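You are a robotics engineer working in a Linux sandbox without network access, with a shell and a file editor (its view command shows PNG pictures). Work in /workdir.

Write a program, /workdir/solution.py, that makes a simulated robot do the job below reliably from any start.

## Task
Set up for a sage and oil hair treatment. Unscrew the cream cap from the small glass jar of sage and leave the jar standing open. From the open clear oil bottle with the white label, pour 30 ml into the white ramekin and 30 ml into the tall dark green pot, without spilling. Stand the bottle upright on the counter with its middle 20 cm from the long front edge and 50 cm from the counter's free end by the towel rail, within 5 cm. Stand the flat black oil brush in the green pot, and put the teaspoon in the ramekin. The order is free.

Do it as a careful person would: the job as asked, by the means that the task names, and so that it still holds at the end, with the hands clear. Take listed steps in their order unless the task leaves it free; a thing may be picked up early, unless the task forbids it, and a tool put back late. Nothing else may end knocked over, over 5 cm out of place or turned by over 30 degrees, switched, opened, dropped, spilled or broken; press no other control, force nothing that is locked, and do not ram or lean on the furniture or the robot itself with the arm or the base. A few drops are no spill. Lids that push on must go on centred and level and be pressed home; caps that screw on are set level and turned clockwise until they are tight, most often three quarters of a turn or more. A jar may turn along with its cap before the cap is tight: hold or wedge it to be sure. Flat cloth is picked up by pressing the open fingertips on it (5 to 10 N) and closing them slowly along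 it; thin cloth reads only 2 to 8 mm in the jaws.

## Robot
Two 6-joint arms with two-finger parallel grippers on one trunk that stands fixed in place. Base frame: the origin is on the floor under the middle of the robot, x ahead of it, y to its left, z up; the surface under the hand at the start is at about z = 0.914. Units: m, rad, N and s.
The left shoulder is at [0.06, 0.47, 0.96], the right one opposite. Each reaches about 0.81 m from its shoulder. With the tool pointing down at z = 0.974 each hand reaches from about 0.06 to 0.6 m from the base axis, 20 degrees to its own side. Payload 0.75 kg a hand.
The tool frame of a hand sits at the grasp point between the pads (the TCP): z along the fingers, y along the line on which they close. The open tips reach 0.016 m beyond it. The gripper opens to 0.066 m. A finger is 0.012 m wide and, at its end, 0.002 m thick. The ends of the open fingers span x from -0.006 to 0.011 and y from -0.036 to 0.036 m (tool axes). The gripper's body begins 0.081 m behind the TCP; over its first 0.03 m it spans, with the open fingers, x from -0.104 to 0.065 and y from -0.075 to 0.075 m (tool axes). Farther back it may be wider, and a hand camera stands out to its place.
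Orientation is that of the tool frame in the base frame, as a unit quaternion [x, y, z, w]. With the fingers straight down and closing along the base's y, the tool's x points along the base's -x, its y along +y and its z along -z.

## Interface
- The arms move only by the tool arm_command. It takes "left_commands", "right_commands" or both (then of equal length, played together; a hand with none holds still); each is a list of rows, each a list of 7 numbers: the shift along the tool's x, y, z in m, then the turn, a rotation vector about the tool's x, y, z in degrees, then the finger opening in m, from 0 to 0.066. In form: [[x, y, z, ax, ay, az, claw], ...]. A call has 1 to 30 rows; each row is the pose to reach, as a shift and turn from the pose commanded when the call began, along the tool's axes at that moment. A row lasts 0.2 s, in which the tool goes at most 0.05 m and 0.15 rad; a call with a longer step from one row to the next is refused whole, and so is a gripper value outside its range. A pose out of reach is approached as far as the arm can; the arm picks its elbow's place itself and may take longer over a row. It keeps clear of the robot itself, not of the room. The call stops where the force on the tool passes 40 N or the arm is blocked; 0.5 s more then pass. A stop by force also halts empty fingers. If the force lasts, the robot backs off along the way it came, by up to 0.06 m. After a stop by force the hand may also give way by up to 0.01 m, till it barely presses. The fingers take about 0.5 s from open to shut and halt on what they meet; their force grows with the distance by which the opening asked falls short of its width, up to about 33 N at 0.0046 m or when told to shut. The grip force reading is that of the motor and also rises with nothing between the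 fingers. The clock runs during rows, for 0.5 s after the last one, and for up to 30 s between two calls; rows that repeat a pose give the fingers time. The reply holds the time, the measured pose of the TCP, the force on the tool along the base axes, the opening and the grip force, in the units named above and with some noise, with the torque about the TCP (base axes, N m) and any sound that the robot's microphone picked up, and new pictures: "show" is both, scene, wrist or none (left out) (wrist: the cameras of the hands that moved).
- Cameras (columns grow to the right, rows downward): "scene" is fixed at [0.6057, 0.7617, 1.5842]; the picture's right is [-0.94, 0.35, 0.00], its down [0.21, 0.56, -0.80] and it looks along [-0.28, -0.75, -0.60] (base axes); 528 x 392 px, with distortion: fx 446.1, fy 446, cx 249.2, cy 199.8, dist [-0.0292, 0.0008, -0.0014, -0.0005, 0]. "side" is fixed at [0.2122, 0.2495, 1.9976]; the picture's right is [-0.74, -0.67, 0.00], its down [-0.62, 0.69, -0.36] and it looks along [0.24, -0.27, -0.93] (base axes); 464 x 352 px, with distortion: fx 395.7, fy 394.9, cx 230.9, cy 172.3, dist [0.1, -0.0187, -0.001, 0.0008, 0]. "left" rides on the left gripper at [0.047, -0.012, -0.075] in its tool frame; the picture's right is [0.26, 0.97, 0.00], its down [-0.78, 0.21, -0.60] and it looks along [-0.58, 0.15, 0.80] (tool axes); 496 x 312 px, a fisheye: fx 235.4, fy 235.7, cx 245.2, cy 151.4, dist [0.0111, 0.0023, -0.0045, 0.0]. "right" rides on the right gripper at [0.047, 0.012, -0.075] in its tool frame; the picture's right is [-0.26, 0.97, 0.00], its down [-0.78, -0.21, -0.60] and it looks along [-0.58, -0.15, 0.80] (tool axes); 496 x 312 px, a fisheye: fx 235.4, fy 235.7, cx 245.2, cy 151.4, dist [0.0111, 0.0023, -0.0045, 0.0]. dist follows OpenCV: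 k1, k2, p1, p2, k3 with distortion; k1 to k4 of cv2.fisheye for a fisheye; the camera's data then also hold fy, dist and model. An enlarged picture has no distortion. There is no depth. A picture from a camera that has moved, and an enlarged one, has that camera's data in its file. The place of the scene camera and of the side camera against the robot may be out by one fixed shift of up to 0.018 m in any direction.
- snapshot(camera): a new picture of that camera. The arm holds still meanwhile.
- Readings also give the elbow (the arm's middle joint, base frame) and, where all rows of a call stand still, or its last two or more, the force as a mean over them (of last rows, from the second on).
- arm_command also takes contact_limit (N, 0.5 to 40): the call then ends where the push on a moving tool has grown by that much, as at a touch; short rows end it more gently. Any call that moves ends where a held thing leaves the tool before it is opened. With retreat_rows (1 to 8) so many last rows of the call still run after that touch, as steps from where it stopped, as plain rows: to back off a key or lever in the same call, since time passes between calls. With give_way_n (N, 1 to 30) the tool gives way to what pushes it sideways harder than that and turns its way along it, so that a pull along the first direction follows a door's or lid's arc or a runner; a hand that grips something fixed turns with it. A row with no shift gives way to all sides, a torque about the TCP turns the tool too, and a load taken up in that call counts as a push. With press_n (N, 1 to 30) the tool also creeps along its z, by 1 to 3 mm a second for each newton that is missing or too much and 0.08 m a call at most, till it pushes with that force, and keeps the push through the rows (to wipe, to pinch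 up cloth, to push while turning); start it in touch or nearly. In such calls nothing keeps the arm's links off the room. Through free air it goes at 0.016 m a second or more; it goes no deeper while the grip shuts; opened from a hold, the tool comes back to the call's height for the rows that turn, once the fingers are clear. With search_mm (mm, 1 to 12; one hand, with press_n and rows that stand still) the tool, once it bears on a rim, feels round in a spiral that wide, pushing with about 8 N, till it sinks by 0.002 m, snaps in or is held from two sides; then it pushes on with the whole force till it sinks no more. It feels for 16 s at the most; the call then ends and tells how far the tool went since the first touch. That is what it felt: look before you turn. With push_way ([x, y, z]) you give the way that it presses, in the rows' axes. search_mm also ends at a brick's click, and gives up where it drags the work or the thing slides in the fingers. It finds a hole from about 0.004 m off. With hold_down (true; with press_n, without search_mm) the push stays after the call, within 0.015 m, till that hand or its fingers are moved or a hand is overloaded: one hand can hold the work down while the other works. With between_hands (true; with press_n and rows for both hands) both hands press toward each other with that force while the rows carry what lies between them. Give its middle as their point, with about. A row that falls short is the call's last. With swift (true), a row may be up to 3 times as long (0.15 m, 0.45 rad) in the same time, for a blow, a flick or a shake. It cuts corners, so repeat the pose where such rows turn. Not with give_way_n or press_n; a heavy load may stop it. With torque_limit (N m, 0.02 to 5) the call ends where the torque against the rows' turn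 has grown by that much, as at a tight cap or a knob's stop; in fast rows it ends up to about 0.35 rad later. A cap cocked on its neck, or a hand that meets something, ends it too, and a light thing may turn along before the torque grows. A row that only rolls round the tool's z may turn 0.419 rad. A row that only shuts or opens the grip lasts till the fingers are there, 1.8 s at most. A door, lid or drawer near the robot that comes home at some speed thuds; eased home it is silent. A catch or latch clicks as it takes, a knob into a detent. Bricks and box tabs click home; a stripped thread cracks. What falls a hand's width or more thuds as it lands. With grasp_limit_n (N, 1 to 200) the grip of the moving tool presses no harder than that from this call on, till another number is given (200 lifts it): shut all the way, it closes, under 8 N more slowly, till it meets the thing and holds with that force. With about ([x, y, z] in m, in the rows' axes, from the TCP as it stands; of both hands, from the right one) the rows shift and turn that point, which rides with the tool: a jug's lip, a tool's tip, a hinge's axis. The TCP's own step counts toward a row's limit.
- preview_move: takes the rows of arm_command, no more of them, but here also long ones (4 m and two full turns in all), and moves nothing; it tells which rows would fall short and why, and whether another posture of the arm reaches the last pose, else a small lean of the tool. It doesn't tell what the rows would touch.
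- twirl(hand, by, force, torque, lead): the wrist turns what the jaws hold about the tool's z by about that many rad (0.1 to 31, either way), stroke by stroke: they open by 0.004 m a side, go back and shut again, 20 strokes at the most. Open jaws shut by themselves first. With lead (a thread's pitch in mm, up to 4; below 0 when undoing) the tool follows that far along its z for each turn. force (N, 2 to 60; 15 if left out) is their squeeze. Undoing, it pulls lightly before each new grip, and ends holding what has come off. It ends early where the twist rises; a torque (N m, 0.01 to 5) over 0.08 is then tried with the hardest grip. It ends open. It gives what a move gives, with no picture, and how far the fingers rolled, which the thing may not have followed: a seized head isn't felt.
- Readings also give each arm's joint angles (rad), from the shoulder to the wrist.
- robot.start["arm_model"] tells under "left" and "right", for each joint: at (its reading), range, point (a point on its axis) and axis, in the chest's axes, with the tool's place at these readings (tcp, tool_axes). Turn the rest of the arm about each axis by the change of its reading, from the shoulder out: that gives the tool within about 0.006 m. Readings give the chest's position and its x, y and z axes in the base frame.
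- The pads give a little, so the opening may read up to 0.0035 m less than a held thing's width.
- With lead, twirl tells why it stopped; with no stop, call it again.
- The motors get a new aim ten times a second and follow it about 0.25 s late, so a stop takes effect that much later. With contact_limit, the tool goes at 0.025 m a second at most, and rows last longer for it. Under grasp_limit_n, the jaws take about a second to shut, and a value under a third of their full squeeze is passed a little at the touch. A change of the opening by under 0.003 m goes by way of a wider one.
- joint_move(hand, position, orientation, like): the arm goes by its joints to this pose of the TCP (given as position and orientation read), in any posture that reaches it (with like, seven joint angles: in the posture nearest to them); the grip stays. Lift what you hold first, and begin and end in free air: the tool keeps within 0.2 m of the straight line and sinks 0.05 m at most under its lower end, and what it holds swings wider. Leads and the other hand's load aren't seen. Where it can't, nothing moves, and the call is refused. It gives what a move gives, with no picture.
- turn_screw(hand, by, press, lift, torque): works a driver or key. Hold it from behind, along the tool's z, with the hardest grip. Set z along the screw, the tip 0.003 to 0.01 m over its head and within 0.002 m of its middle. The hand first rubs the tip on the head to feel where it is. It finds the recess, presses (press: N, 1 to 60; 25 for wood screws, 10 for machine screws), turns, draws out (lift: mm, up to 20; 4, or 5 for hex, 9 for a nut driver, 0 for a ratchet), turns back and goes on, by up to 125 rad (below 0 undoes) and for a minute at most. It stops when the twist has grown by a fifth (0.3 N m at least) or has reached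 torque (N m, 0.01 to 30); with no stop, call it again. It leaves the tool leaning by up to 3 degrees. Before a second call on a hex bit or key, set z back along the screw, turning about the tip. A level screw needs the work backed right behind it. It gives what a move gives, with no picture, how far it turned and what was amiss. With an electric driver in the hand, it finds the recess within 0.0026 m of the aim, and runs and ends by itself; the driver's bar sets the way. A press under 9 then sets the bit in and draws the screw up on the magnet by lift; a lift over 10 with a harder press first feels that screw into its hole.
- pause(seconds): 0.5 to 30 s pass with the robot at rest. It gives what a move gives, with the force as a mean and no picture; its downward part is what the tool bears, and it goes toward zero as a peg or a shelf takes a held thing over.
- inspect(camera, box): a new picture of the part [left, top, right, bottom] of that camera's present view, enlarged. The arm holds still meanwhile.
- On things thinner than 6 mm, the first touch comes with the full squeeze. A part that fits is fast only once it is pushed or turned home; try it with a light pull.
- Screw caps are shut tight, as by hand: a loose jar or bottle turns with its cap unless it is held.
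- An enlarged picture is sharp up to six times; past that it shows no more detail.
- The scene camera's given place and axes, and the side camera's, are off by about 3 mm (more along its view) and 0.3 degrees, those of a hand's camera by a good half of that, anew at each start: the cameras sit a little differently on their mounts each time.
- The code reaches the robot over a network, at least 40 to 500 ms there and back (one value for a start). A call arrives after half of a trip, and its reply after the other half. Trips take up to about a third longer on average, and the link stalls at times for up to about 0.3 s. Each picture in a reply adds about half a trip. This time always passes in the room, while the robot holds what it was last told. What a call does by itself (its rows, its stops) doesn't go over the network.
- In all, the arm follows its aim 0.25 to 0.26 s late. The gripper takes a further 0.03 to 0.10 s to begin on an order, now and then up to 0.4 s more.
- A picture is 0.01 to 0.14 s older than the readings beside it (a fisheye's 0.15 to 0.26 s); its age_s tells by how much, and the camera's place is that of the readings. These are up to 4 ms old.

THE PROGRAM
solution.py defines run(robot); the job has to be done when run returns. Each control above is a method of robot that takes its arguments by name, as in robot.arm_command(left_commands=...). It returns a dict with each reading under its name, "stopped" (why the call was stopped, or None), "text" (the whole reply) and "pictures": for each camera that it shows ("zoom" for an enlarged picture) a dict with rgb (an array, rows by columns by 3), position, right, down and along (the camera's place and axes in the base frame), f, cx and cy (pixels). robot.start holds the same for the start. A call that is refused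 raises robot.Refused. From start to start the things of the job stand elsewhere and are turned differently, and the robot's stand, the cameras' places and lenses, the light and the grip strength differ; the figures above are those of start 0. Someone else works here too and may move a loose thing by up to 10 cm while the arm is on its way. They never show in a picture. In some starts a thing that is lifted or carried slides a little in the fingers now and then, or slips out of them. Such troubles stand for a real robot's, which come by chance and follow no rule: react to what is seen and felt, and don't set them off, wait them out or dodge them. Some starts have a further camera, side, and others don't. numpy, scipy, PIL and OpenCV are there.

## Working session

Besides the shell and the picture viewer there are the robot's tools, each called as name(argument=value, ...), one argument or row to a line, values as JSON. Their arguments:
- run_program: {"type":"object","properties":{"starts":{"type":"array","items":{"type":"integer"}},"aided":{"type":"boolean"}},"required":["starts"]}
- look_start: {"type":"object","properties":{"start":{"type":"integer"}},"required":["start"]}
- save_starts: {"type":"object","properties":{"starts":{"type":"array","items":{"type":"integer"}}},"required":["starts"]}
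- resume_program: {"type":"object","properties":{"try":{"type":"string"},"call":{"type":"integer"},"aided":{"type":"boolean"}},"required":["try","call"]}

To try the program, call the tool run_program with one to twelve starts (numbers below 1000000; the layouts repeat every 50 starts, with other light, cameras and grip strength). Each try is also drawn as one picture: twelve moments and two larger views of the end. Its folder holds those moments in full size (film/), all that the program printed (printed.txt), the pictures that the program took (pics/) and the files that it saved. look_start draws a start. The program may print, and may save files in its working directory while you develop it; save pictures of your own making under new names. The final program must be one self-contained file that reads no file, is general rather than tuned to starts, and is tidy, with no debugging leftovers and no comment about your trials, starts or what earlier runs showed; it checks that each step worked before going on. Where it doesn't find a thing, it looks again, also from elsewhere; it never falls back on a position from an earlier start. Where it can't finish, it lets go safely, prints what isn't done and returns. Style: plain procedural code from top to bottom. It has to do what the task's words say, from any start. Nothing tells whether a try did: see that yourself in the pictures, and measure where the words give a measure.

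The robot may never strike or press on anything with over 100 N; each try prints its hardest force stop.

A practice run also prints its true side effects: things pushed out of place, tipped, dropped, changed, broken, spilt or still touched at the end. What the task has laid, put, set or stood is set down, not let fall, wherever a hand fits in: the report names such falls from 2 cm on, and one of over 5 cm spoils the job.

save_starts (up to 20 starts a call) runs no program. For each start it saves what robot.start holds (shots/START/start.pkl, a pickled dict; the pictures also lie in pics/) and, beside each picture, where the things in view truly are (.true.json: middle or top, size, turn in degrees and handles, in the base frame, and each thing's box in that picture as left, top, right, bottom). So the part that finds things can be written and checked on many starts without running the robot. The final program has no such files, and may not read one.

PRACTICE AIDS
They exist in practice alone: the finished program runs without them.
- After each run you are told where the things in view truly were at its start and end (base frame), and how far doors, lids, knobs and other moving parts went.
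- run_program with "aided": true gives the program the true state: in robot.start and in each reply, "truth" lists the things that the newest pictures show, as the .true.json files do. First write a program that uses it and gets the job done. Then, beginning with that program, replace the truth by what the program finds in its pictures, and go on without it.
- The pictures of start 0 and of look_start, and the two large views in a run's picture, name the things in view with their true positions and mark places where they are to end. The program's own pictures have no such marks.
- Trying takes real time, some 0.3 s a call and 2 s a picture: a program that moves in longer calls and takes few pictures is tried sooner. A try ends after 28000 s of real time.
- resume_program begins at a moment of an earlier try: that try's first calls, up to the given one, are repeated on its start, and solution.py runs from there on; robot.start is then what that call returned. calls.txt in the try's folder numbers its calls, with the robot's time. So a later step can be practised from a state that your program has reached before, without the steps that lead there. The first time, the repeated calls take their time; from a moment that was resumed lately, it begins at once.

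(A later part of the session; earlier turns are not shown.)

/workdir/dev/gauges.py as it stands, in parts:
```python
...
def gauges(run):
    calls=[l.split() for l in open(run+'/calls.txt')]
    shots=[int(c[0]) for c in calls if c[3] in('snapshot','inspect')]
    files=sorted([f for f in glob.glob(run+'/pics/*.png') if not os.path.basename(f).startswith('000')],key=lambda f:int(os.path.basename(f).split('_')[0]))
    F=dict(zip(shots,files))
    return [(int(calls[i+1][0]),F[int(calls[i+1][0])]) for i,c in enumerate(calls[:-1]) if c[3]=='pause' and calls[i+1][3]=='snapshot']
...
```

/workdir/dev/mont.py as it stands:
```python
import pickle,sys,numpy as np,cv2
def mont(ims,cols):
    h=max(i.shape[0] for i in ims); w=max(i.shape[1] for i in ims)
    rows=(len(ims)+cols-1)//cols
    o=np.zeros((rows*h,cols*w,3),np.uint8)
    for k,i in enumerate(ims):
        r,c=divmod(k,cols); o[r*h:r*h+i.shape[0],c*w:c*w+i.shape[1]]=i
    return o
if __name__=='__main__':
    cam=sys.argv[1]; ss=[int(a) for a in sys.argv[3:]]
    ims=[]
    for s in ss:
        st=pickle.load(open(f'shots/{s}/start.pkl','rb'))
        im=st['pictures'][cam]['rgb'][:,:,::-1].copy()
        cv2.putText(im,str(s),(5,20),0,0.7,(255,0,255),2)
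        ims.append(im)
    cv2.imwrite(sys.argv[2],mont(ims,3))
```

View /workdir/v/g1.png

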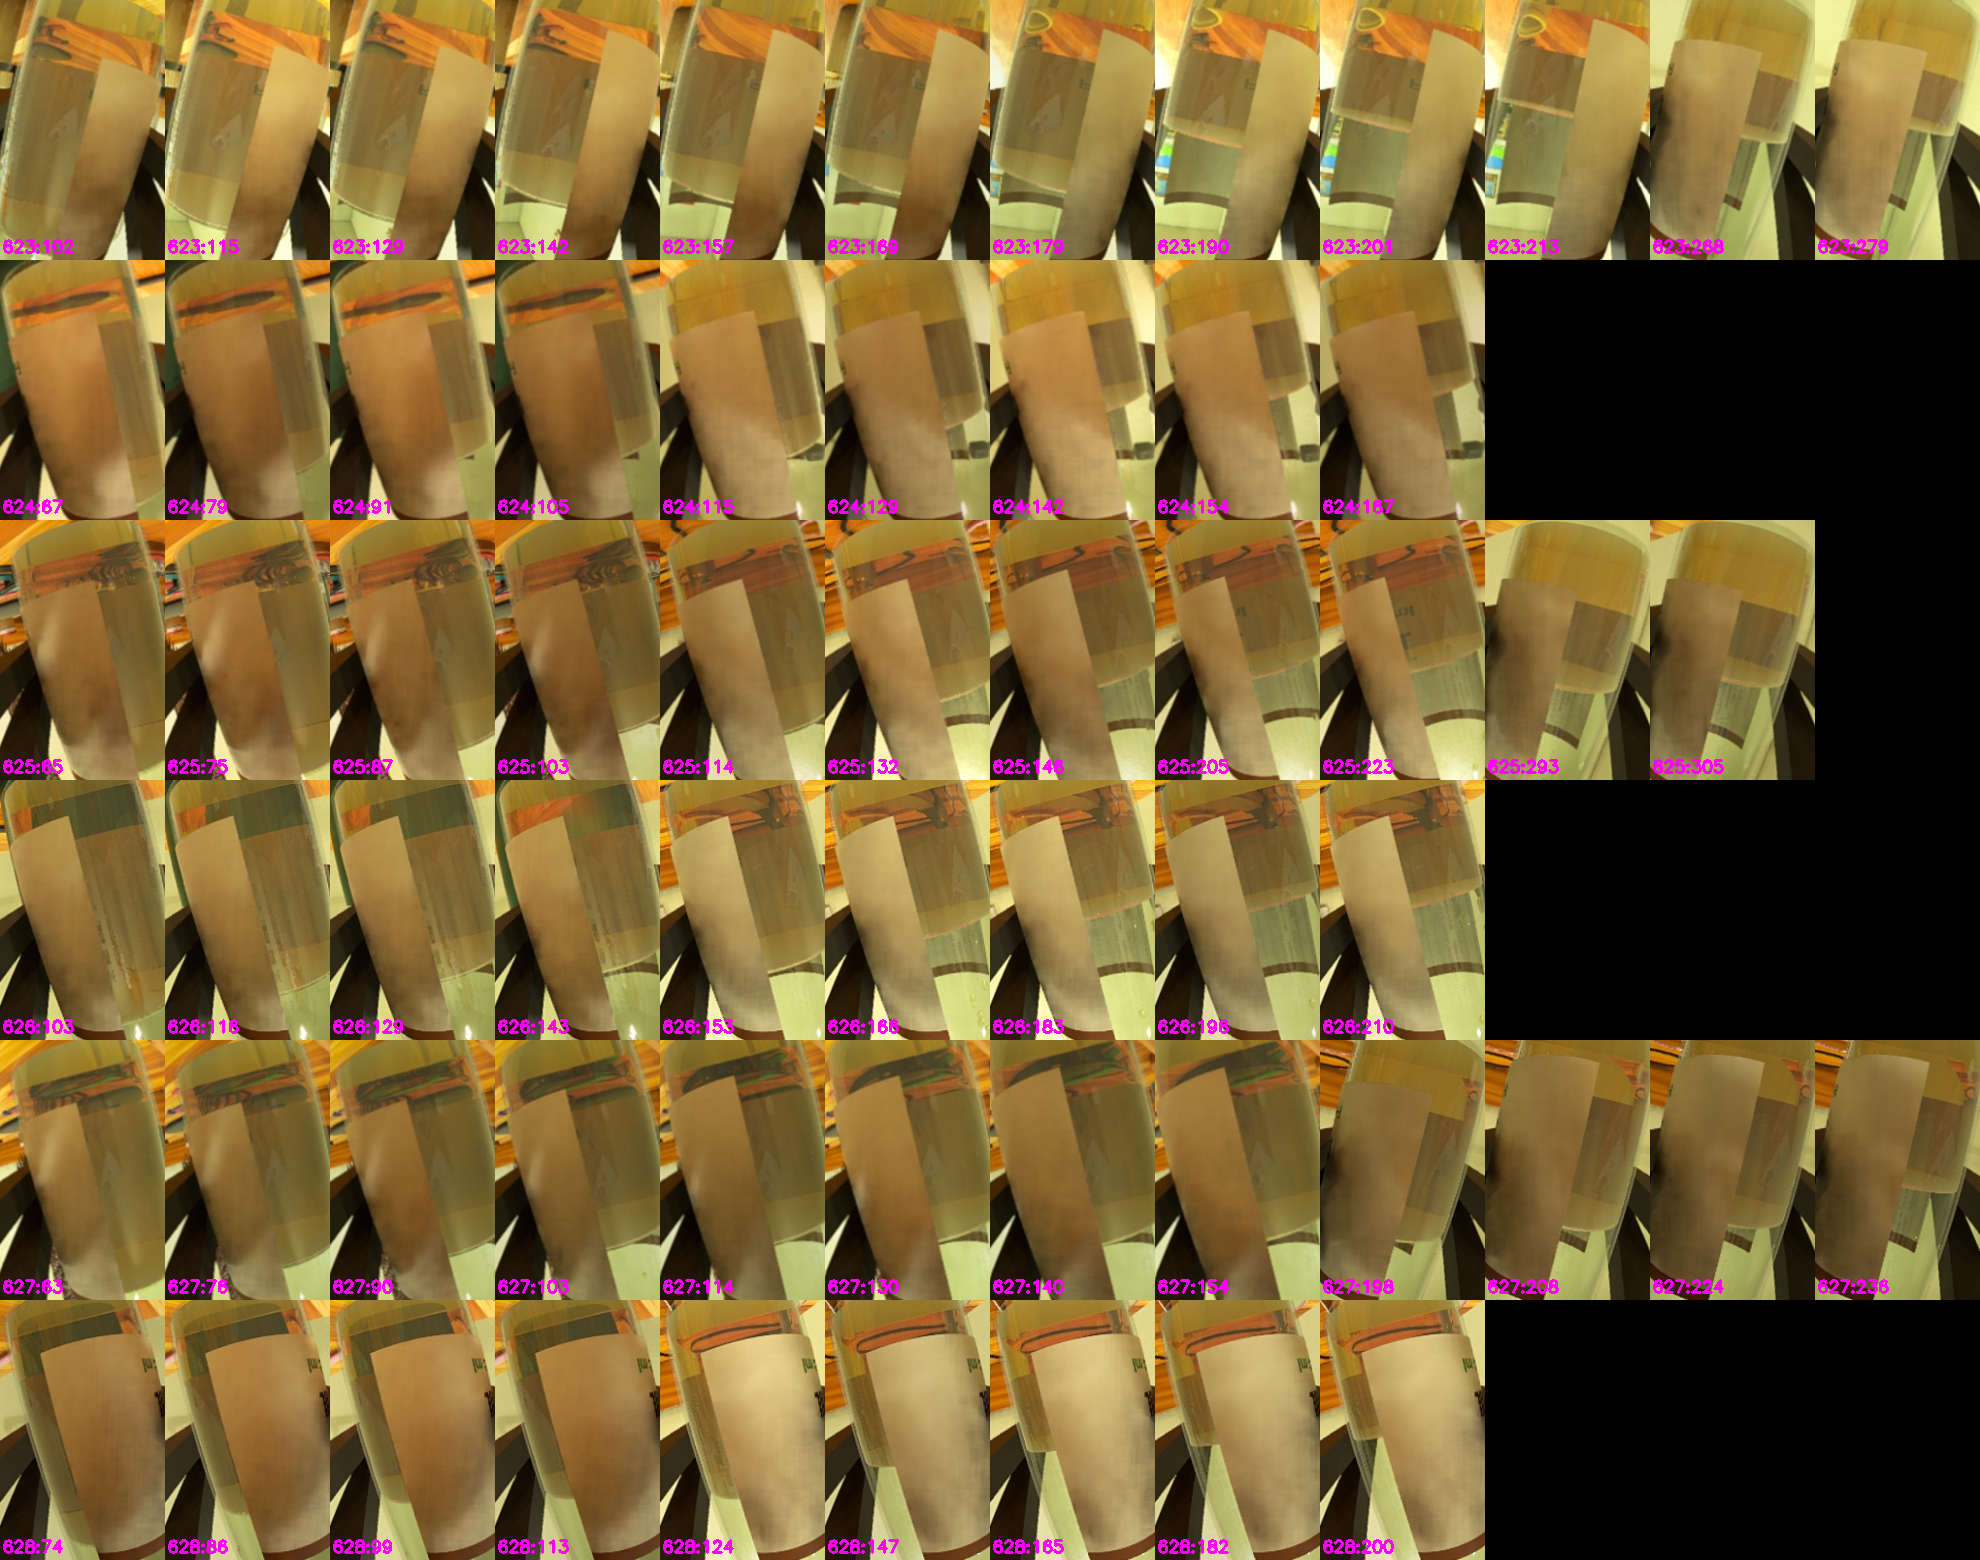

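View /workdir/v/g2.png

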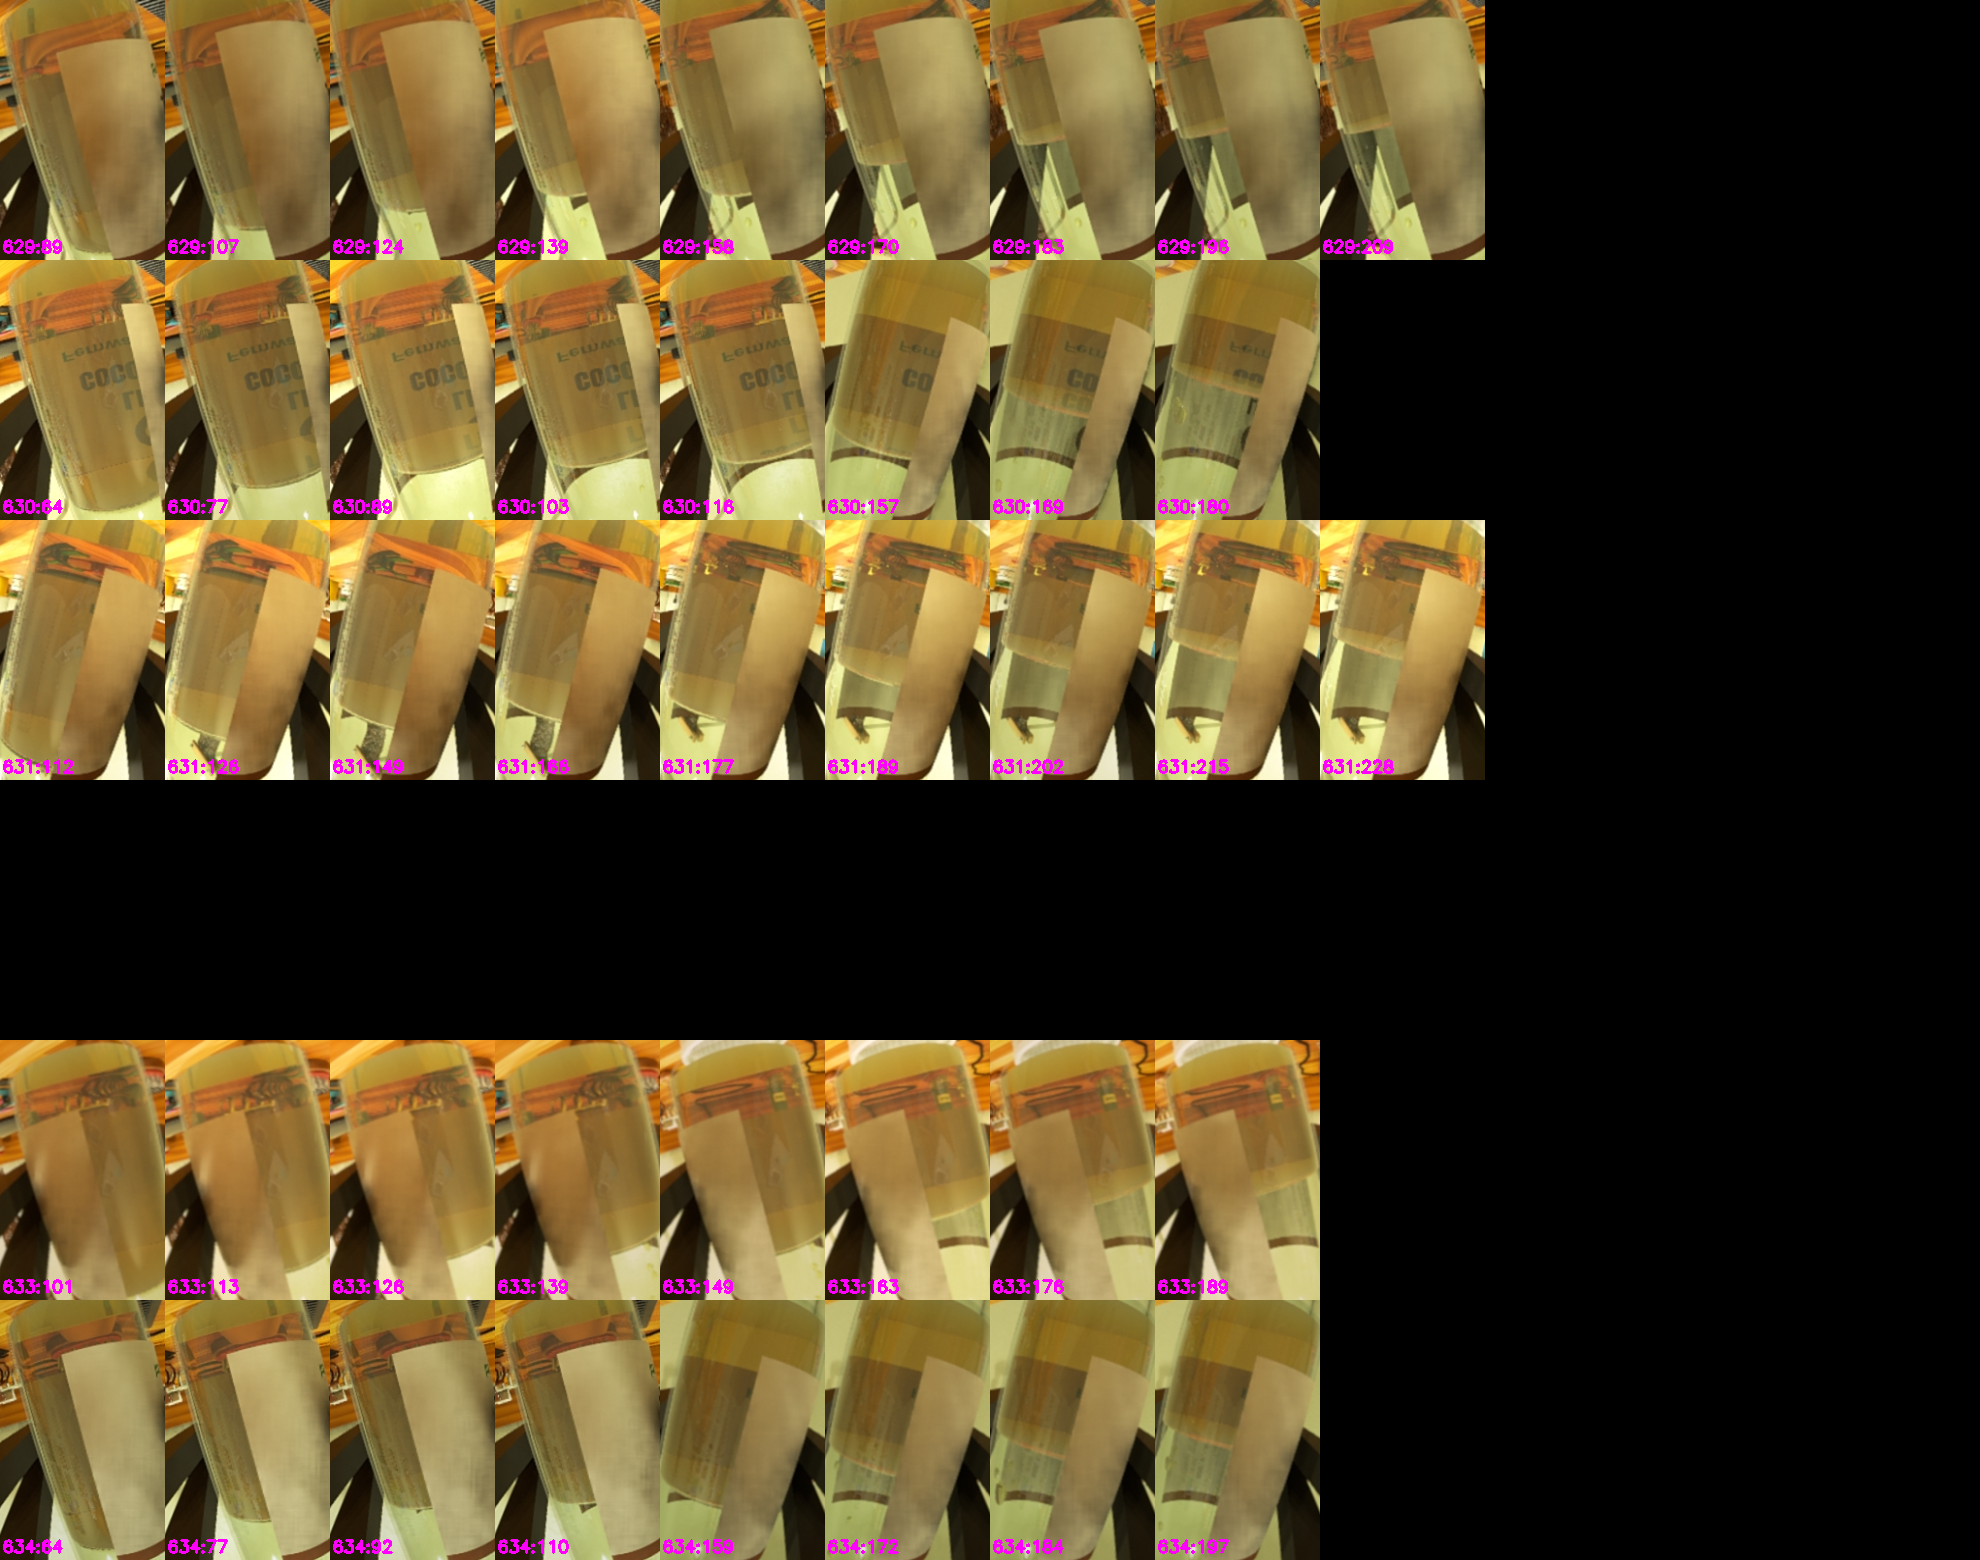

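View /workdir/v/e.png

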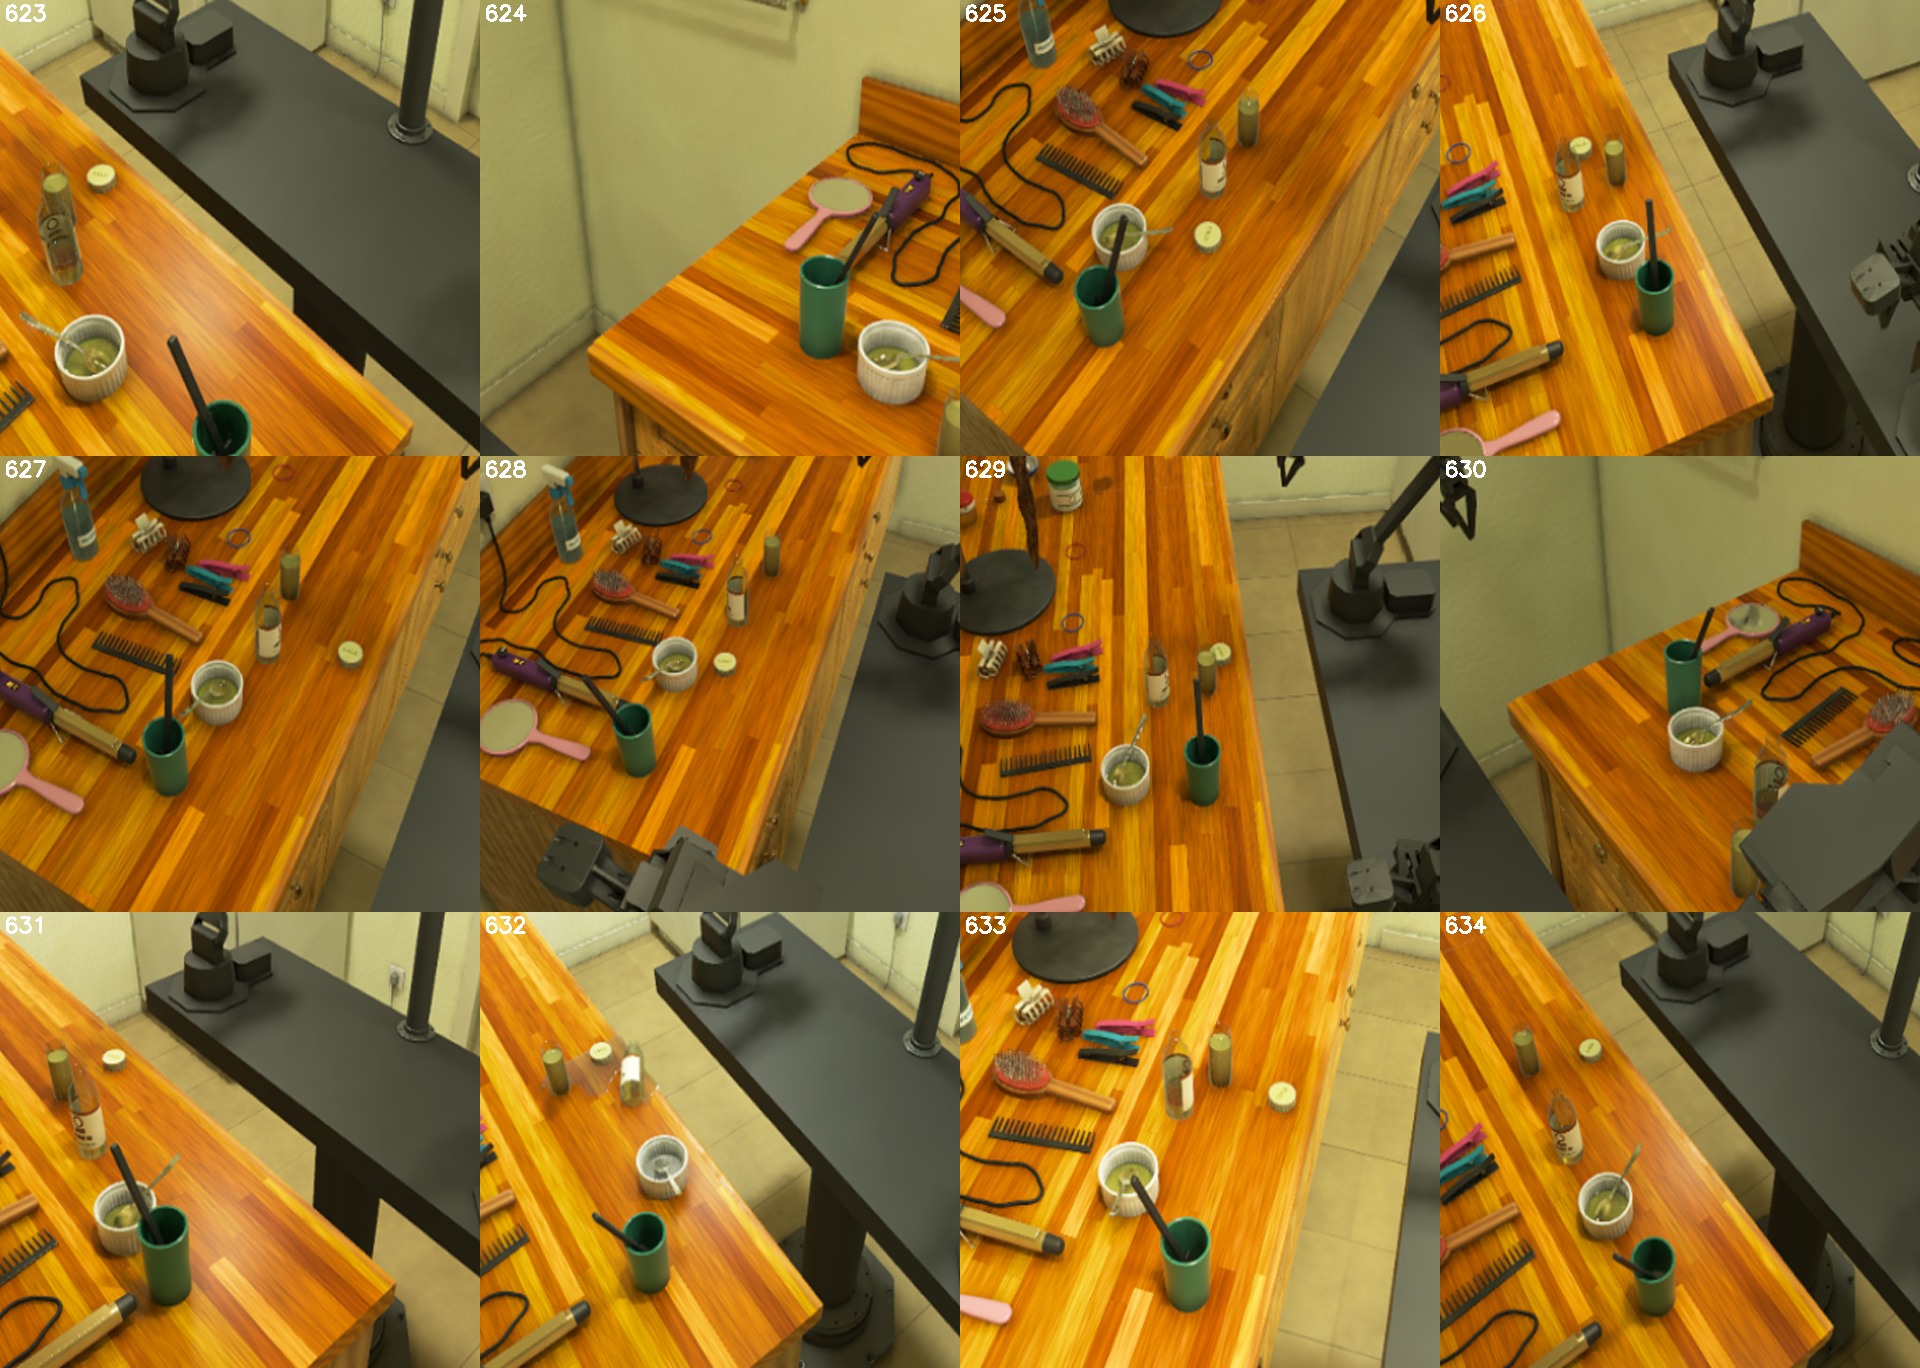

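```bash
cd /workdir; cat src/c_see.py | sed -n 1,140p; cat dev/ih2.py
```

```text
# ---------------------------------------------------------------- cameras and the map of the counter

MAP_CORNER, MAP_SIZE, MAP_STEP = np.array([0.15, -0.8]), (720, 1360), 0.001


def camera_pose(picture):
    pose = shift(picture["position"])
    axes = np.stack([picture["right"], picture["down"], picture["along"]], 1)
    pose[:3, :3] = Rotation.from_matrix(axes).as_matrix()
    return pose


def project(picture, points):
    """Pixels of points in the picture, which holds its camera's true pose under "pose"."""
    local = (np.asarray(points) - picture["pose"][:3, 3]) @ picture["pose"][:3, :3]
    x, y, z = local[..., 0], local[..., 1], local[..., 2]
    k = picture.get("dist")
    if picture.get("model") == "fisheye":
        off_axis = np.hypot(x, y) + 1e-12
        angle = np.minimum(np.arctan2(off_axis, z), 1.6)
        scale = angle * np.polyval([k[3], k[2], k[1], k[0], 1], angle ** 2) / off_axis
        x, y = x * scale, y * scale
    else:
        x, y = x / np.maximum(z, 1e-3), y / np.maximum(z, 1e-3)
        if k is not None:
            r2 = np.minimum(x * x + y * y, 1.5)
            gain = 1 + r2 * (k[0] + r2 * (k[1] + r2 * k[4]))
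            x, y = (x * gain + 2 * k[2] * x * y + k[3] * (r2 + 2 * x * x),
                    y * gain + 2 * k[3] * x * y + k[2] * (r2 + 2 * y * y))
    return np.stack([picture["cx"] + picture["f"] * x, picture["cy"] + picture.get("fy", picture["f"]) * y], -1)


def sample(picture, image, points):
    """The image's values at a two-dimensional array of points, and which of the points are in the picture."""
    pixels = in_parts(lambda part: project(picture, part).astype(np.float32), points)
    height, width = image.shape[:2]
    seen = (pixels[..., 0] > 1) & (pixels[..., 0] < width - 2) & (pixels[..., 1] > 1) & (pixels[..., 1] < height - 2)
    return cv2.remap(image, pixels, None, cv2.INTER_LINEAR), seen


def pixel_size(picture, points):
    """The length on a level surface that one pixel covers at these points."""
    def size(part):
        ray = part - picture["pose"][:3, 3]
        return (ray ** 2).sum(-1) / picture["f"] / np.maximum(-ray[..., 2], 1e-3)

    return in_parts(size, points)


def blur(image, sigma):
    return cv2.GaussianBlur(image, (0, 0), sigma)


def shrink(mask, size):
    return cv2.erode(mask.astype(np.uint8), np.ones((size, size))) > 0


def bare_wood(picture):
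    return shrink(picture["wood"] & (open_view(picture, None) > 0.5), 5)


def grain(values, mask):
    """The fine pattern of the values inside the mask, with even contrast."""
    mask = mask.astype(np.float32)

    def mean(image, sigma):
        return blur(image * mask, sigma) / (blur(mask, sigma) + 1e-4)

    detail = (mean(values, 1.2) - mean(values, 4.8)) * mask
    return detail / np.sqrt(mean(detail ** 2, 9.6) + 0.03 ** 2)


def map_grid(cell):
    x, y = [MAP_CORNER[i] + MAP_STEP * (np.arange(MAP_SIZE[i] // cell) * cell + (cell - 1) / 2) for i in (0, 1)]
    return np.stack(np.broadcast_arrays(x[:, None], y, COUNTER), -1)


def build_map(pictures):
    """A view of the counter from straight above; its wood grain is what the hand cameras find their place by."""
    S.map, grid = {}, map_grid(1)
    total, weight = np.zeros(MAP_SIZE, np.float32), np.zeros(MAP_SIZE, np.float32)
    for picture in pictures:
        image, seen = sample(picture, np.dstack([np.log(picture["rgb"][..., 1] + np.float32(10)), bare_wood(picture)]), grid)
        values, seen = image[..., 0], seen & (image[..., 1] > 0.9)
        shared = seen & (weight > 0)
        if shared.sum() > 2000:
            values = values + np.median(total[shared] / weight[shared] - values[shared])
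        inside = np.minimum(cv2.distanceTransform(seen.astype(np.uint8), cv2.DIST_L2, 3) / 20, 1)
        trust = (inside * (MAP_STEP / pixel_size(picture, grid)) ** 4).astype(np.float32)
        total += values * trust
        weight += trust
    wood = (weight > 0) & (grid[..., 0] > S.edge + 0.008) & (grid[..., 1] < S.end - 0.005)
    for cell in (4, 2, 1):
        values, mask = [cv2.resize(image, None, fx=1 / cell, fy=1 / cell, interpolation=cv2.INTER_AREA)
                        for image in (total / (weight + 1e-12), wood.astype(np.float32))]
        S.map[cell] = (grain(values, mask > 0.9), mask > 0.9, map_grid(cell) if cell > 1 else grid)


def register(picture, search=False):
    """Moves the picture's pose until its wood grain lies on the map's. Gives the match and its area in square cm."""
    source = np.dstack([np.log(picture["rgb"][..., 1] + np.float32(10)), bare_wood(picture)])
    height = picture["pose"][2, 3] - COUNTER
    sources = {cell: blur(source, max(0.3, 0.3 * cell * MAP_STEP * picture["f"] / height)) for cell in S.map}

    def view(pose, cell, window):
        posed, grid = dict(picture, pose=pose), S.map[cell][2][window]
        image, seen = sample(posed, sources[cell], grid)
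        mask = seen & (image[..., 1] > 0.9) & (pixel_size(posed, grid) < 0.0025 + 0.0012 * cell)
        return grain(np.ascontiguousarray(image[..., 0]), mask), mask, grid

    pose = picture["pose"]
    rows, columns = np.nonzero(view(pose, 4, np.s_[:, :])[1])
    if len(rows) < 200:
        return 0.0, 0.0
    top, left = max(rows.min() - 5, 0), max(columns.min() - 5, 0)
    bottom, right = min(rows.max() + 6, MAP_SIZE[0] // 4), min(columns.max() + 6, MAP_SIZE[1] // 4)
    windows = {cell: np.s_[top * 4 // cell:bottom * 4 // cell, left * 4 // cell:right * 4 // cell] for cell in S.map}
    reach = 14 if search else 5
    around = np.pad(S.map[4][0], reach)[top:bottom + 2 * reach, left:right + 2 * reach]
    trials = []
    for turn in zip(*combos(*[rad([-7, -3.5, 0, 3.5, 7] if search else [0])] * 3)):
        trial = shift(pose[:3, 3]) @ twist(np.r_[0, 0, 0, turn]) @ shift(-pose[:3, 3]) @ pose
        pattern = view(trial, 4, windows[4])[0]
        score = cv2.matchTemplate(around, pattern, cv2.TM_CCORR) / (norm(pattern) + 1e-6)
        best = np.array(np.unravel_index(score.argmax(), score.shape))
        trials.append((score.max(), shift(*(best - reach) * 4 * MAP_STEP, 0) @ trial))
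    pose = max(trials, key=lambda trial: trial[0])[1]
    for cell, rounds in ((4, 15), (2, 6), (1, 3)):
        wanted, known = S.map[cell][0][windows[cell]], S.map[cell][1][windows[cell]]
        for _ in range(rounds):
            pattern, mask, grid = view(pose, cell, windows[cell])
            mask = shrink(mask & known, 3)
            if mask.sum() < 100:
                return 0.0, 0.0
            slope = np.stack(np.gradient((pattern + wanted) / 2, cell * MAP_STEP), -1)[mask]
            ray = grid[mask] - pose[:3, 3]
            slope = np.c_[slope, -(slope * ray[:, :2]).sum(1) / ray[:, 2]]
            jacobian = np.c_[slope, np.cross(ray, slope)]
# ih2.py part parts: runs the tracker on the logged in-hand pictures, from the logged grip and from the usual one
exec(open('/workdir/dev/lib.py').read())
import time
G=pickle.load(open('/tmp/inhand.pkl','rb'))[int(sys.argv[1])::int(sys.argv[2])]; Q=[]
for k,g in enumerate(G):
    p=dict(g['p'],rgb=cv2.imdecode(g['p']['rgb'],1)); h=p['camera']; S.__dict__.update(p['S']); S.__dict__.update(g['base']); tool=tool_pose(h); grip=S.held[h][1]
    if by_neck(grip) or h not in g['after']['held'] or S.reply[h+'_finger_gap']<.03: continue
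    err=lambda pose:(apply(pose,[[0,0,.07]])[0]-p['truth']['centre'])[2]*1e3
    cam=lambda pose:apply(inv(pose)@tool,[HAND_CAMERA])[0,2]
    old=tool@g['after']['held'][h][1]; slid=(cam(old)>.04 and grip[2,2]>-.55) or abs(err(old)-4)>9
    if not slid and k%2: continue
    prepare(p); start=tool@grip
    if slid and grip[2,2]>-.55: start=start@shift(0,0,cam(start)-.028)
    t=time.process_time(); pose,q=see_held_bottle(p,start); t=time.process_time()-t
    if q<=.65: pose=start
    Q.append(q)
    if slid or q<.75 or abs(err(pose)-err(old))>2: print(g['run'],p['i'],'start %.0f old %.0f new %.0f q %.2f cam %.0f t %.1f'%(err(start),err(old),err(pose),q,cam(pose)*1e3,t),'high' if grip[2,2]<-.55 else '')
print(len(Q),np.percentile(Q,[1,5,50]))
```

```bash
cd /workdir; sed -n 1,215p src/d_find.py; python3 - <<'E'
import sys; sys.path.insert(0,'dev')
import cv2,numpy as np
from gauges import gauges
from mont import mont
g=gauges('/workdir/runs/033_start627'); ims=[]
for n,f in g[5:]:
    im=cv2.imread(f); h,w=im.shape[:2]; im=im[:int(.85*h),w//2-(110 if 'right' in f else 75):][:,:170].copy()
    im=cv2.resize(im,(165,260)); cv2.putText(im,f'{n}',(2,252),0,.55,(255,0,255),2); ims.append(im)
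cv2.imwrite('v/a.png',mont(ims,12))
E
```

```text
# ---------------------------------------------------------------- the things and how they look

PALE, GREEN, DARK, SOLID = range(4)
LABEL_FOOT, BAND_FOOT, LABEL_TOP, NECK, BOTTLE_TOP = 0.019, 0.0798, 0.0847, 0.131, 0.14
JAR_TOP, CAP_HEIGHT = 0.099, 0.016

# Round things, as cylinders: radius, foot, top, colour of the foot, of the wall and of the top (None: no clear edge).
ROUND = {
    "ramekin": [(0.045, 0.038, 0.046, None, PALE, PALE), (0.0425, 0.002, 0.036, SOLID, SOLID, None)],
    "pot": [(0.0325, 0.072, 0.099, None, DARK, GREEN), (0.0312, 0.036, 0.068, None, DARK, None),
            (0.0301, 0.001, 0.032, DARK, DARK, None)],
    "jar": [(0.023, JAR_TOP - CAP_HEIGHT, JAR_TOP, None, SOLID, PALE), (0.0199, 0.002, 0.055, None, SOLID, None)],
    "open jar": [(0.0199, 0.002, 0.072, SOLID, SOLID, SOLID)],
    "cap": [(0.023, 0.0, CAP_HEIGHT, None, SOLID, PALE)],
    "bottle": [(0.024, LABEL_FOOT, 0.082, None, SOLID, SOLID)],
}
HEIGHT = {"ramekin": 0.046, "pot": 0.1, "jar": JAR_TOP, "open jar": 0.094, "cap": CAP_HEIGHT, "bottle": BOTTLE_TOP}

CLEAR = {"ramekin": 0.55, "pot": 0.45, "jar": 0.5, "open jar": 0.5, "cap": 0.5, "bottle": 0.5, "brush": 0.5, "spoon": 0.45}
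WIDTH = {"bottle": 0.046, "jar": 0.044, "open jar": 0.038, "cap": 0.044, "brush": 0.009, "spoon": 0.005}

# Flat things, as stations along their length: x, half width, height, colour up to the next station.
FLAT = {
    "brush": np.array([(-0.1, 0, 0.005, DARK), (-0.1, 0.0055, 0.005, DARK), (0.045, 0.0055, 0.005, DARK),
                       (0.045, 0.0178, 0.005, DARK), (0.075, 0.0178, 0.005, SOLID), (0.1, 0.0175, 0.005, SOLID),
                       (0.1, 0, 0.005, SOLID)]),
    "spoon": np.array([(x, width, z, SOLID) for x, width, z in (
        (-0.07, 0, 0.002), (-0.066, 0.0047, 0.002), (-0.045, 0.0043, 0.005), (0.015, 0.002, 0.013),
        (0.023, 0.004, 0.011), (0.031, 0.0115, 0.01), (0.044, 0.0145, 0.009), (0.057, 0.012, 0.009),
        (0.066, 0.007, 0.009), (0.07, 0, 0.009))]),
}

# How they rest in their vessels: the x that lies on the rim, possible slopes in degrees, how far the end may slide.
RESTING = {"brush": (-0.003, (64, 68, 72, 76, 80), 0.085), "spoon": (-0.012, (14, 20, 26, 32), 0.03)}
LEANING_CLEAR = {"brush": 0.6, "spoon": 0.45}


def body_balls(name):
    """Balls (x, y, z, radius in the thing's frame) that cover it."""
    if name in FLAT:
        x, width, z, _ = FLAT[name].T
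        along = np.linspace(x[0] + 0.008, x[-1] - 0.008, 12)
        return np.c_[along, 0 * along, np.interp(along, x, z), np.interp(along, x, width) + 0.003]
    radius, height = ROUND[name][0][0], HEIGHT[name]
    ball = min(radius, 0.7 * height)
    balls = [(0, 0, z, ball) for z in np.linspace(0.6 * ball, height - 0.6 * ball, int(1.5 * height / ball))]
    if name == "bottle":
        return np.array(balls[:-2] + [(0, 0, 0.1, radius), (0, 0, height - 0.008, 0.013)])
    rim = [(*spin(2, a)[:2, 0] * (radius - 0.008), z, 0.01) for a in np.arange(12) * np.pi / 6 for z in (0.008, height - 0.008)]
    return np.array(balls + rim * (ball < radius))


def placed_balls(name, pose):
    balls = body_balls(name)
    return np.c_[apply(pose, balls[:, :3]), balls[:, 3]]


def posts(name):
    """Upright cylinders (x, y, radius, height over the counter) that cover the thing where it is."""
    pose = S.place[name]
    if name in ROUND:
        return [(*pose[:2, 3], ROUND[name][0][0], HEIGHT[name])]
    return [(x, y, radius, z - COUNTER + min(radius, 0.006)) for x, y, z, radius in placed_balls(name, pose)]


def outline(name, eye):
    """Points on the thing's outline as seen from the eye, their outward normals and the colour inside them."""
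    lines = []
    if name in FLAT:
        for side in (1, -1):
            corners = FLAT[name][:, :3] * [1, side, 1]
            for a, b, colour in zip(corners, corners[1:], FLAT[name][:, 3]):
                lines.append((np.linspace(a, b, int(norm(b - a) / 0.005) + 2), np.cross(UP * side, b - a), colour))
    for radius, foot, top, foot_colour, wall_colour, top_colour in ROUND.get(name, ()):
        facing = np.arctan2(eye[1], eye[0])
        half = np.arccos(min(radius / (norm(eye[:2]) + 1e-9), 1))
        for z, colour, way in ((foot, foot_colour, -1), (top, top_colour, 1)):
            first, last = (half, 2 * np.pi - half) if way * (eye[2] - z) > 0 else (-half, half)
            if colour is not None and last > first:
                radial = spin(2, facing + np.linspace(first, last, int((last - first) * radius / 0.004) + 2))[:, :3, 0]
                lines.append((radius * radial + z * UP, radial[1:] + way * UP, colour))
        slant = norm(eye[:2]) / norm(eye - top * UP)
        for radial in spin(2, facing + np.array([-half, half]))[:, :3, 0] if half else ():
            heights = np.linspace(foot, top, int((top - foot) * slant / 0.004) + 2)
            lines.append((radius * radial + np.outer(heights, UP), radial, wall_colour))
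    return edge_points(lines, eye)


def edge_points(lines, eye):
    points, normals, colours = [], [], []
    for line, outward, colour in lines:
        points.append((line[1:] + line[:-1]) / 2)
        normal = np.cross(np.diff(line, axis=0), points[-1] - eye)
        normals.append(normal * np.sign((normal * outward).sum(1))[:, None] / norm(normal, axis=1)[:, None])
        colours += [int(colour)] * len(normal)
    return np.vstack(points), np.vstack(normals), np.array(colours)


def ramp(values, low, high):
    return np.clip((values - low) / (high - low), 0, 1)


def colour_layers(picture):
    """How pale, green, dark and unlike wood each pixel is, and its colour with the wood's grain and glare taken out."""
    rgb = blur(picture["rgb"].astype(np.float32), 0.6) + 1
    red, green, blue = np.moveaxis(rgb, -1, 0)
    sure = (red > 90) & (blue < 0.3 * red) & (green < 0.8 * red)
    picture["even"] = rgb = rgb / (np.median(red[sure]) if sure.mean() > 0.03 else 180)
    red, green, blue = np.moveaxis(rgb, -1, 0)
    span = int(min(0.055 * picture["f"] / max(picture["pose"][2, 3] - COUNTER, 0.1), 150))
    glare = cv2.morphologyEx(blur(blue, span / 12), cv2.MORPH_OPEN, np.ones((span, span)))
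    glare = np.clip(1.2 * glare - 0.12, 0, 0.45) * ramp(red, 0.85, 1.0)
    wood = ramp((blue - glare) / red, 0.27, 0.13) * ramp(green / red, 0.92, 0.82)
    solid, bright = 1 - wood * ramp(red, 0.15, 0.3), np.maximum(red, green)
    plain = solid[..., None] * rgb + (1 - solid[..., None]) * np.float32([0.9, 0.5, 0.0])
    return np.dstack([solid * ramp(bright, 0.55, 0.8) * ramp(green / red, 0.78, 0.88), ramp(red / green, 0.95, 0.75),
                      solid * ramp(bright - glare, 0.9, 0.7), solid]), plain


def paint_balls(mask, picture, balls):
    ray = balls[:, :3] - picture["pose"][:3, 3]
    depth = norm(ray, axis=1) if picture.get("model") == "fisheye" else ray @ picture["pose"][:3, 2]
    ahead = (ray @ picture["pose"][:3, 2] > 0.2 * norm(ray, axis=1)) & (depth > balls[:, 3])
    for pixel, size in zip(project(picture, balls[ahead, :3]), (balls[:, 3] / depth)[ahead]):
        cv2.circle(mask, tuple(int(v) for v in pixel), int(picture["f"] * np.tan(np.arcsin(size))) + 1, 0, -1)


def prepare(picture):
    """Adds the picture's colour layers, and a mask of what the robot and its load do not hide."""
    picture["colours"], picture["plain"] = colour_layers(picture)
    mask = np.ones(picture["rgb"].shape[:2], np.float32)
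    for hand in HANDS:
        gap, tool = S.reply[hand + "_finger_gap"], tool_pose(hand)
        if picture["camera"] != hand:
            centres, radii = arm_balls(hand, joints(hand), gap)
            upper = apply(true_links(hand, joints(hand))[0], UPPER_ARM_BALLS[:, :3])
            paint_balls(mask, picture, np.r_[np.c_[centres, radii + 0.004], np.c_[upper, UPPER_ARM_BALLS[:, 3]]])
            continue
        for side in (-1, 1):
            corners = [(x, side * (gap / 2 + y), z) for xs, ys, z in FINGER for x in xs for y in ys]
            pixels = project(dict(picture, pose=picture["mount"]), np.linspace(corners, corners[::-1], 5).reshape(-1, 3))
            cv2.fillConvexPoly(mask, cv2.convexHull(pixels.astype(np.int32)), 0)
        mask[shrink(picture["rgb"].max(-1) < 8, 3)] = 0
    picture["free"], picture["wood"] = mask, picture["colours"][..., SOLID] < 0.5
    picture["held"] = {name: tool_pose(hand) @ pose for hand, (name, pose) in S.held.items()}
    return picture


FINGER = [((-0.008, 0.008), (-0.001, 0.004), 0.018), ((-0.033, 0.02), (-0.001, 0.03), -0.045),
          ((-0.04, 0.0), (0.0, 0.045), -0.05)]


def open_view(picture, name, where=None):
    """The mask of what neither the robot nor the other things hide; those behind `where` do not count."""
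    mask, eye = picture["free"].copy(), picture["pose"][:3, 3]
    for other, pose in {**S.place, **picture["held"]}.items():
        if other != name:
            balls = placed_balls(other, pose)
            if where is not None:
                balls = balls[norm(balls[:, :3] - eye, axis=1) < norm(where - eye)]
            paint_balls(mask, picture, balls)
    return mask


def candidates(name, pictures, near=None):
    """The likeliest poses of the thing on the counter, by its colours and its shape."""
    cell = 3 * MAP_STEP
    grid = map_grid(3)
    masks = [open_view(picture, name) for picture in pictures]

    def layer(colour, height):
        total, weight = 0, 1e-3
        for picture, mask in zip(pictures, masks):
            points = grid + height * UP
            size = pixel_size(picture, points)
            smooth = blur(picture["colours"][..., colour], max(0.3, 0.3 * cell / np.percentile(size, 10)))
            image, seen = sample(picture, np.dstack([smooth, mask]), points)
            trust = seen * image[..., 1] / (1 + (size / 0.004) ** 2)
            total, weight = total + trust * image[..., 0], weight + trust
        return (total / weight).astype(np.float32)

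    def contrast(image, inside, around):
        return cv2.filter2D(image, -1, (inside / inside.sum() - around / around.sum()).astype(np.float32))

    x, y = np.meshgrid(*[np.arange(-38, 39) * cell] * 2, indexing="ij")
    scores, yaws = np.full(grid.shape[:2], -np.inf), np.zeros(grid.shape[:2])
    if name in FLAT:
        image, stations = layer(SOLID, 0.006), FLAT[name]
        for yaw in np.arange(72) * np.pi / 36:
            along, across = x * np.cos(yaw) + y * np.sin(yaw), np.abs(y * np.cos(yaw) - x * np.sin(yaw))
            beyond = np.maximum(across - np.interp(along, *stations[1:-1, :2].T), np.abs(along) - stations[-1, 0])
            score = contrast(image, ramp(beyond, cell / 2, -cell / 2), (beyond > cell) & (beyond < 0.012))
            scores, yaws = np.maximum(scores, score), np.where(score > scores, yaw, yaws)
    else:
        radius, foot, top, _, wall_colour, top_colour = ROUND[name][0]
        beyond = np.hypot(x, y) - radius
        inside, around = (beyond < 0) & (beyond > -0.022), (beyond > cell) & (beyond < 0.014)
        scores = (0.7 * contrast(layer(top_colour, top), inside, around)
                  + 0.3 * contrast(layer(SOLID, HEIGHT[name] / 3), inside, around))
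    allowed = ((grid[..., 0] > S.edge) & (grid[..., 0] < S.edge + (0.29 if near is None else 0.36)) & (grid[..., 1] < S.end)
               & (grid[..., 1] > S.end - 1.0))
    if near is not None:
        allowed &= norm(grid[..., :2] - near[:2, 3], axis=-1) < 0.14
    best, found = np.where(allowed, scores, -1), []
    while len(found) < 3 and best.max() > 0.15:
        i, j = np.unravel_index(best.argmax(), best.shape)
        found.append((shift(grid[i, j]) @ spin(2, yaws[i, j]), best[i, j]))
        best[(norm(grid - grid[i, j], axis=-1) < 0.025) | (best < 0.6 * found[0][1])] = -1
    return found


def fit(name, views, spread, frame=np.eye(4), edges=outline, stay=0.0):
    """Shifts and turns the thing, by about `spread` along the frame's axes, until its outline lies on edges.
```

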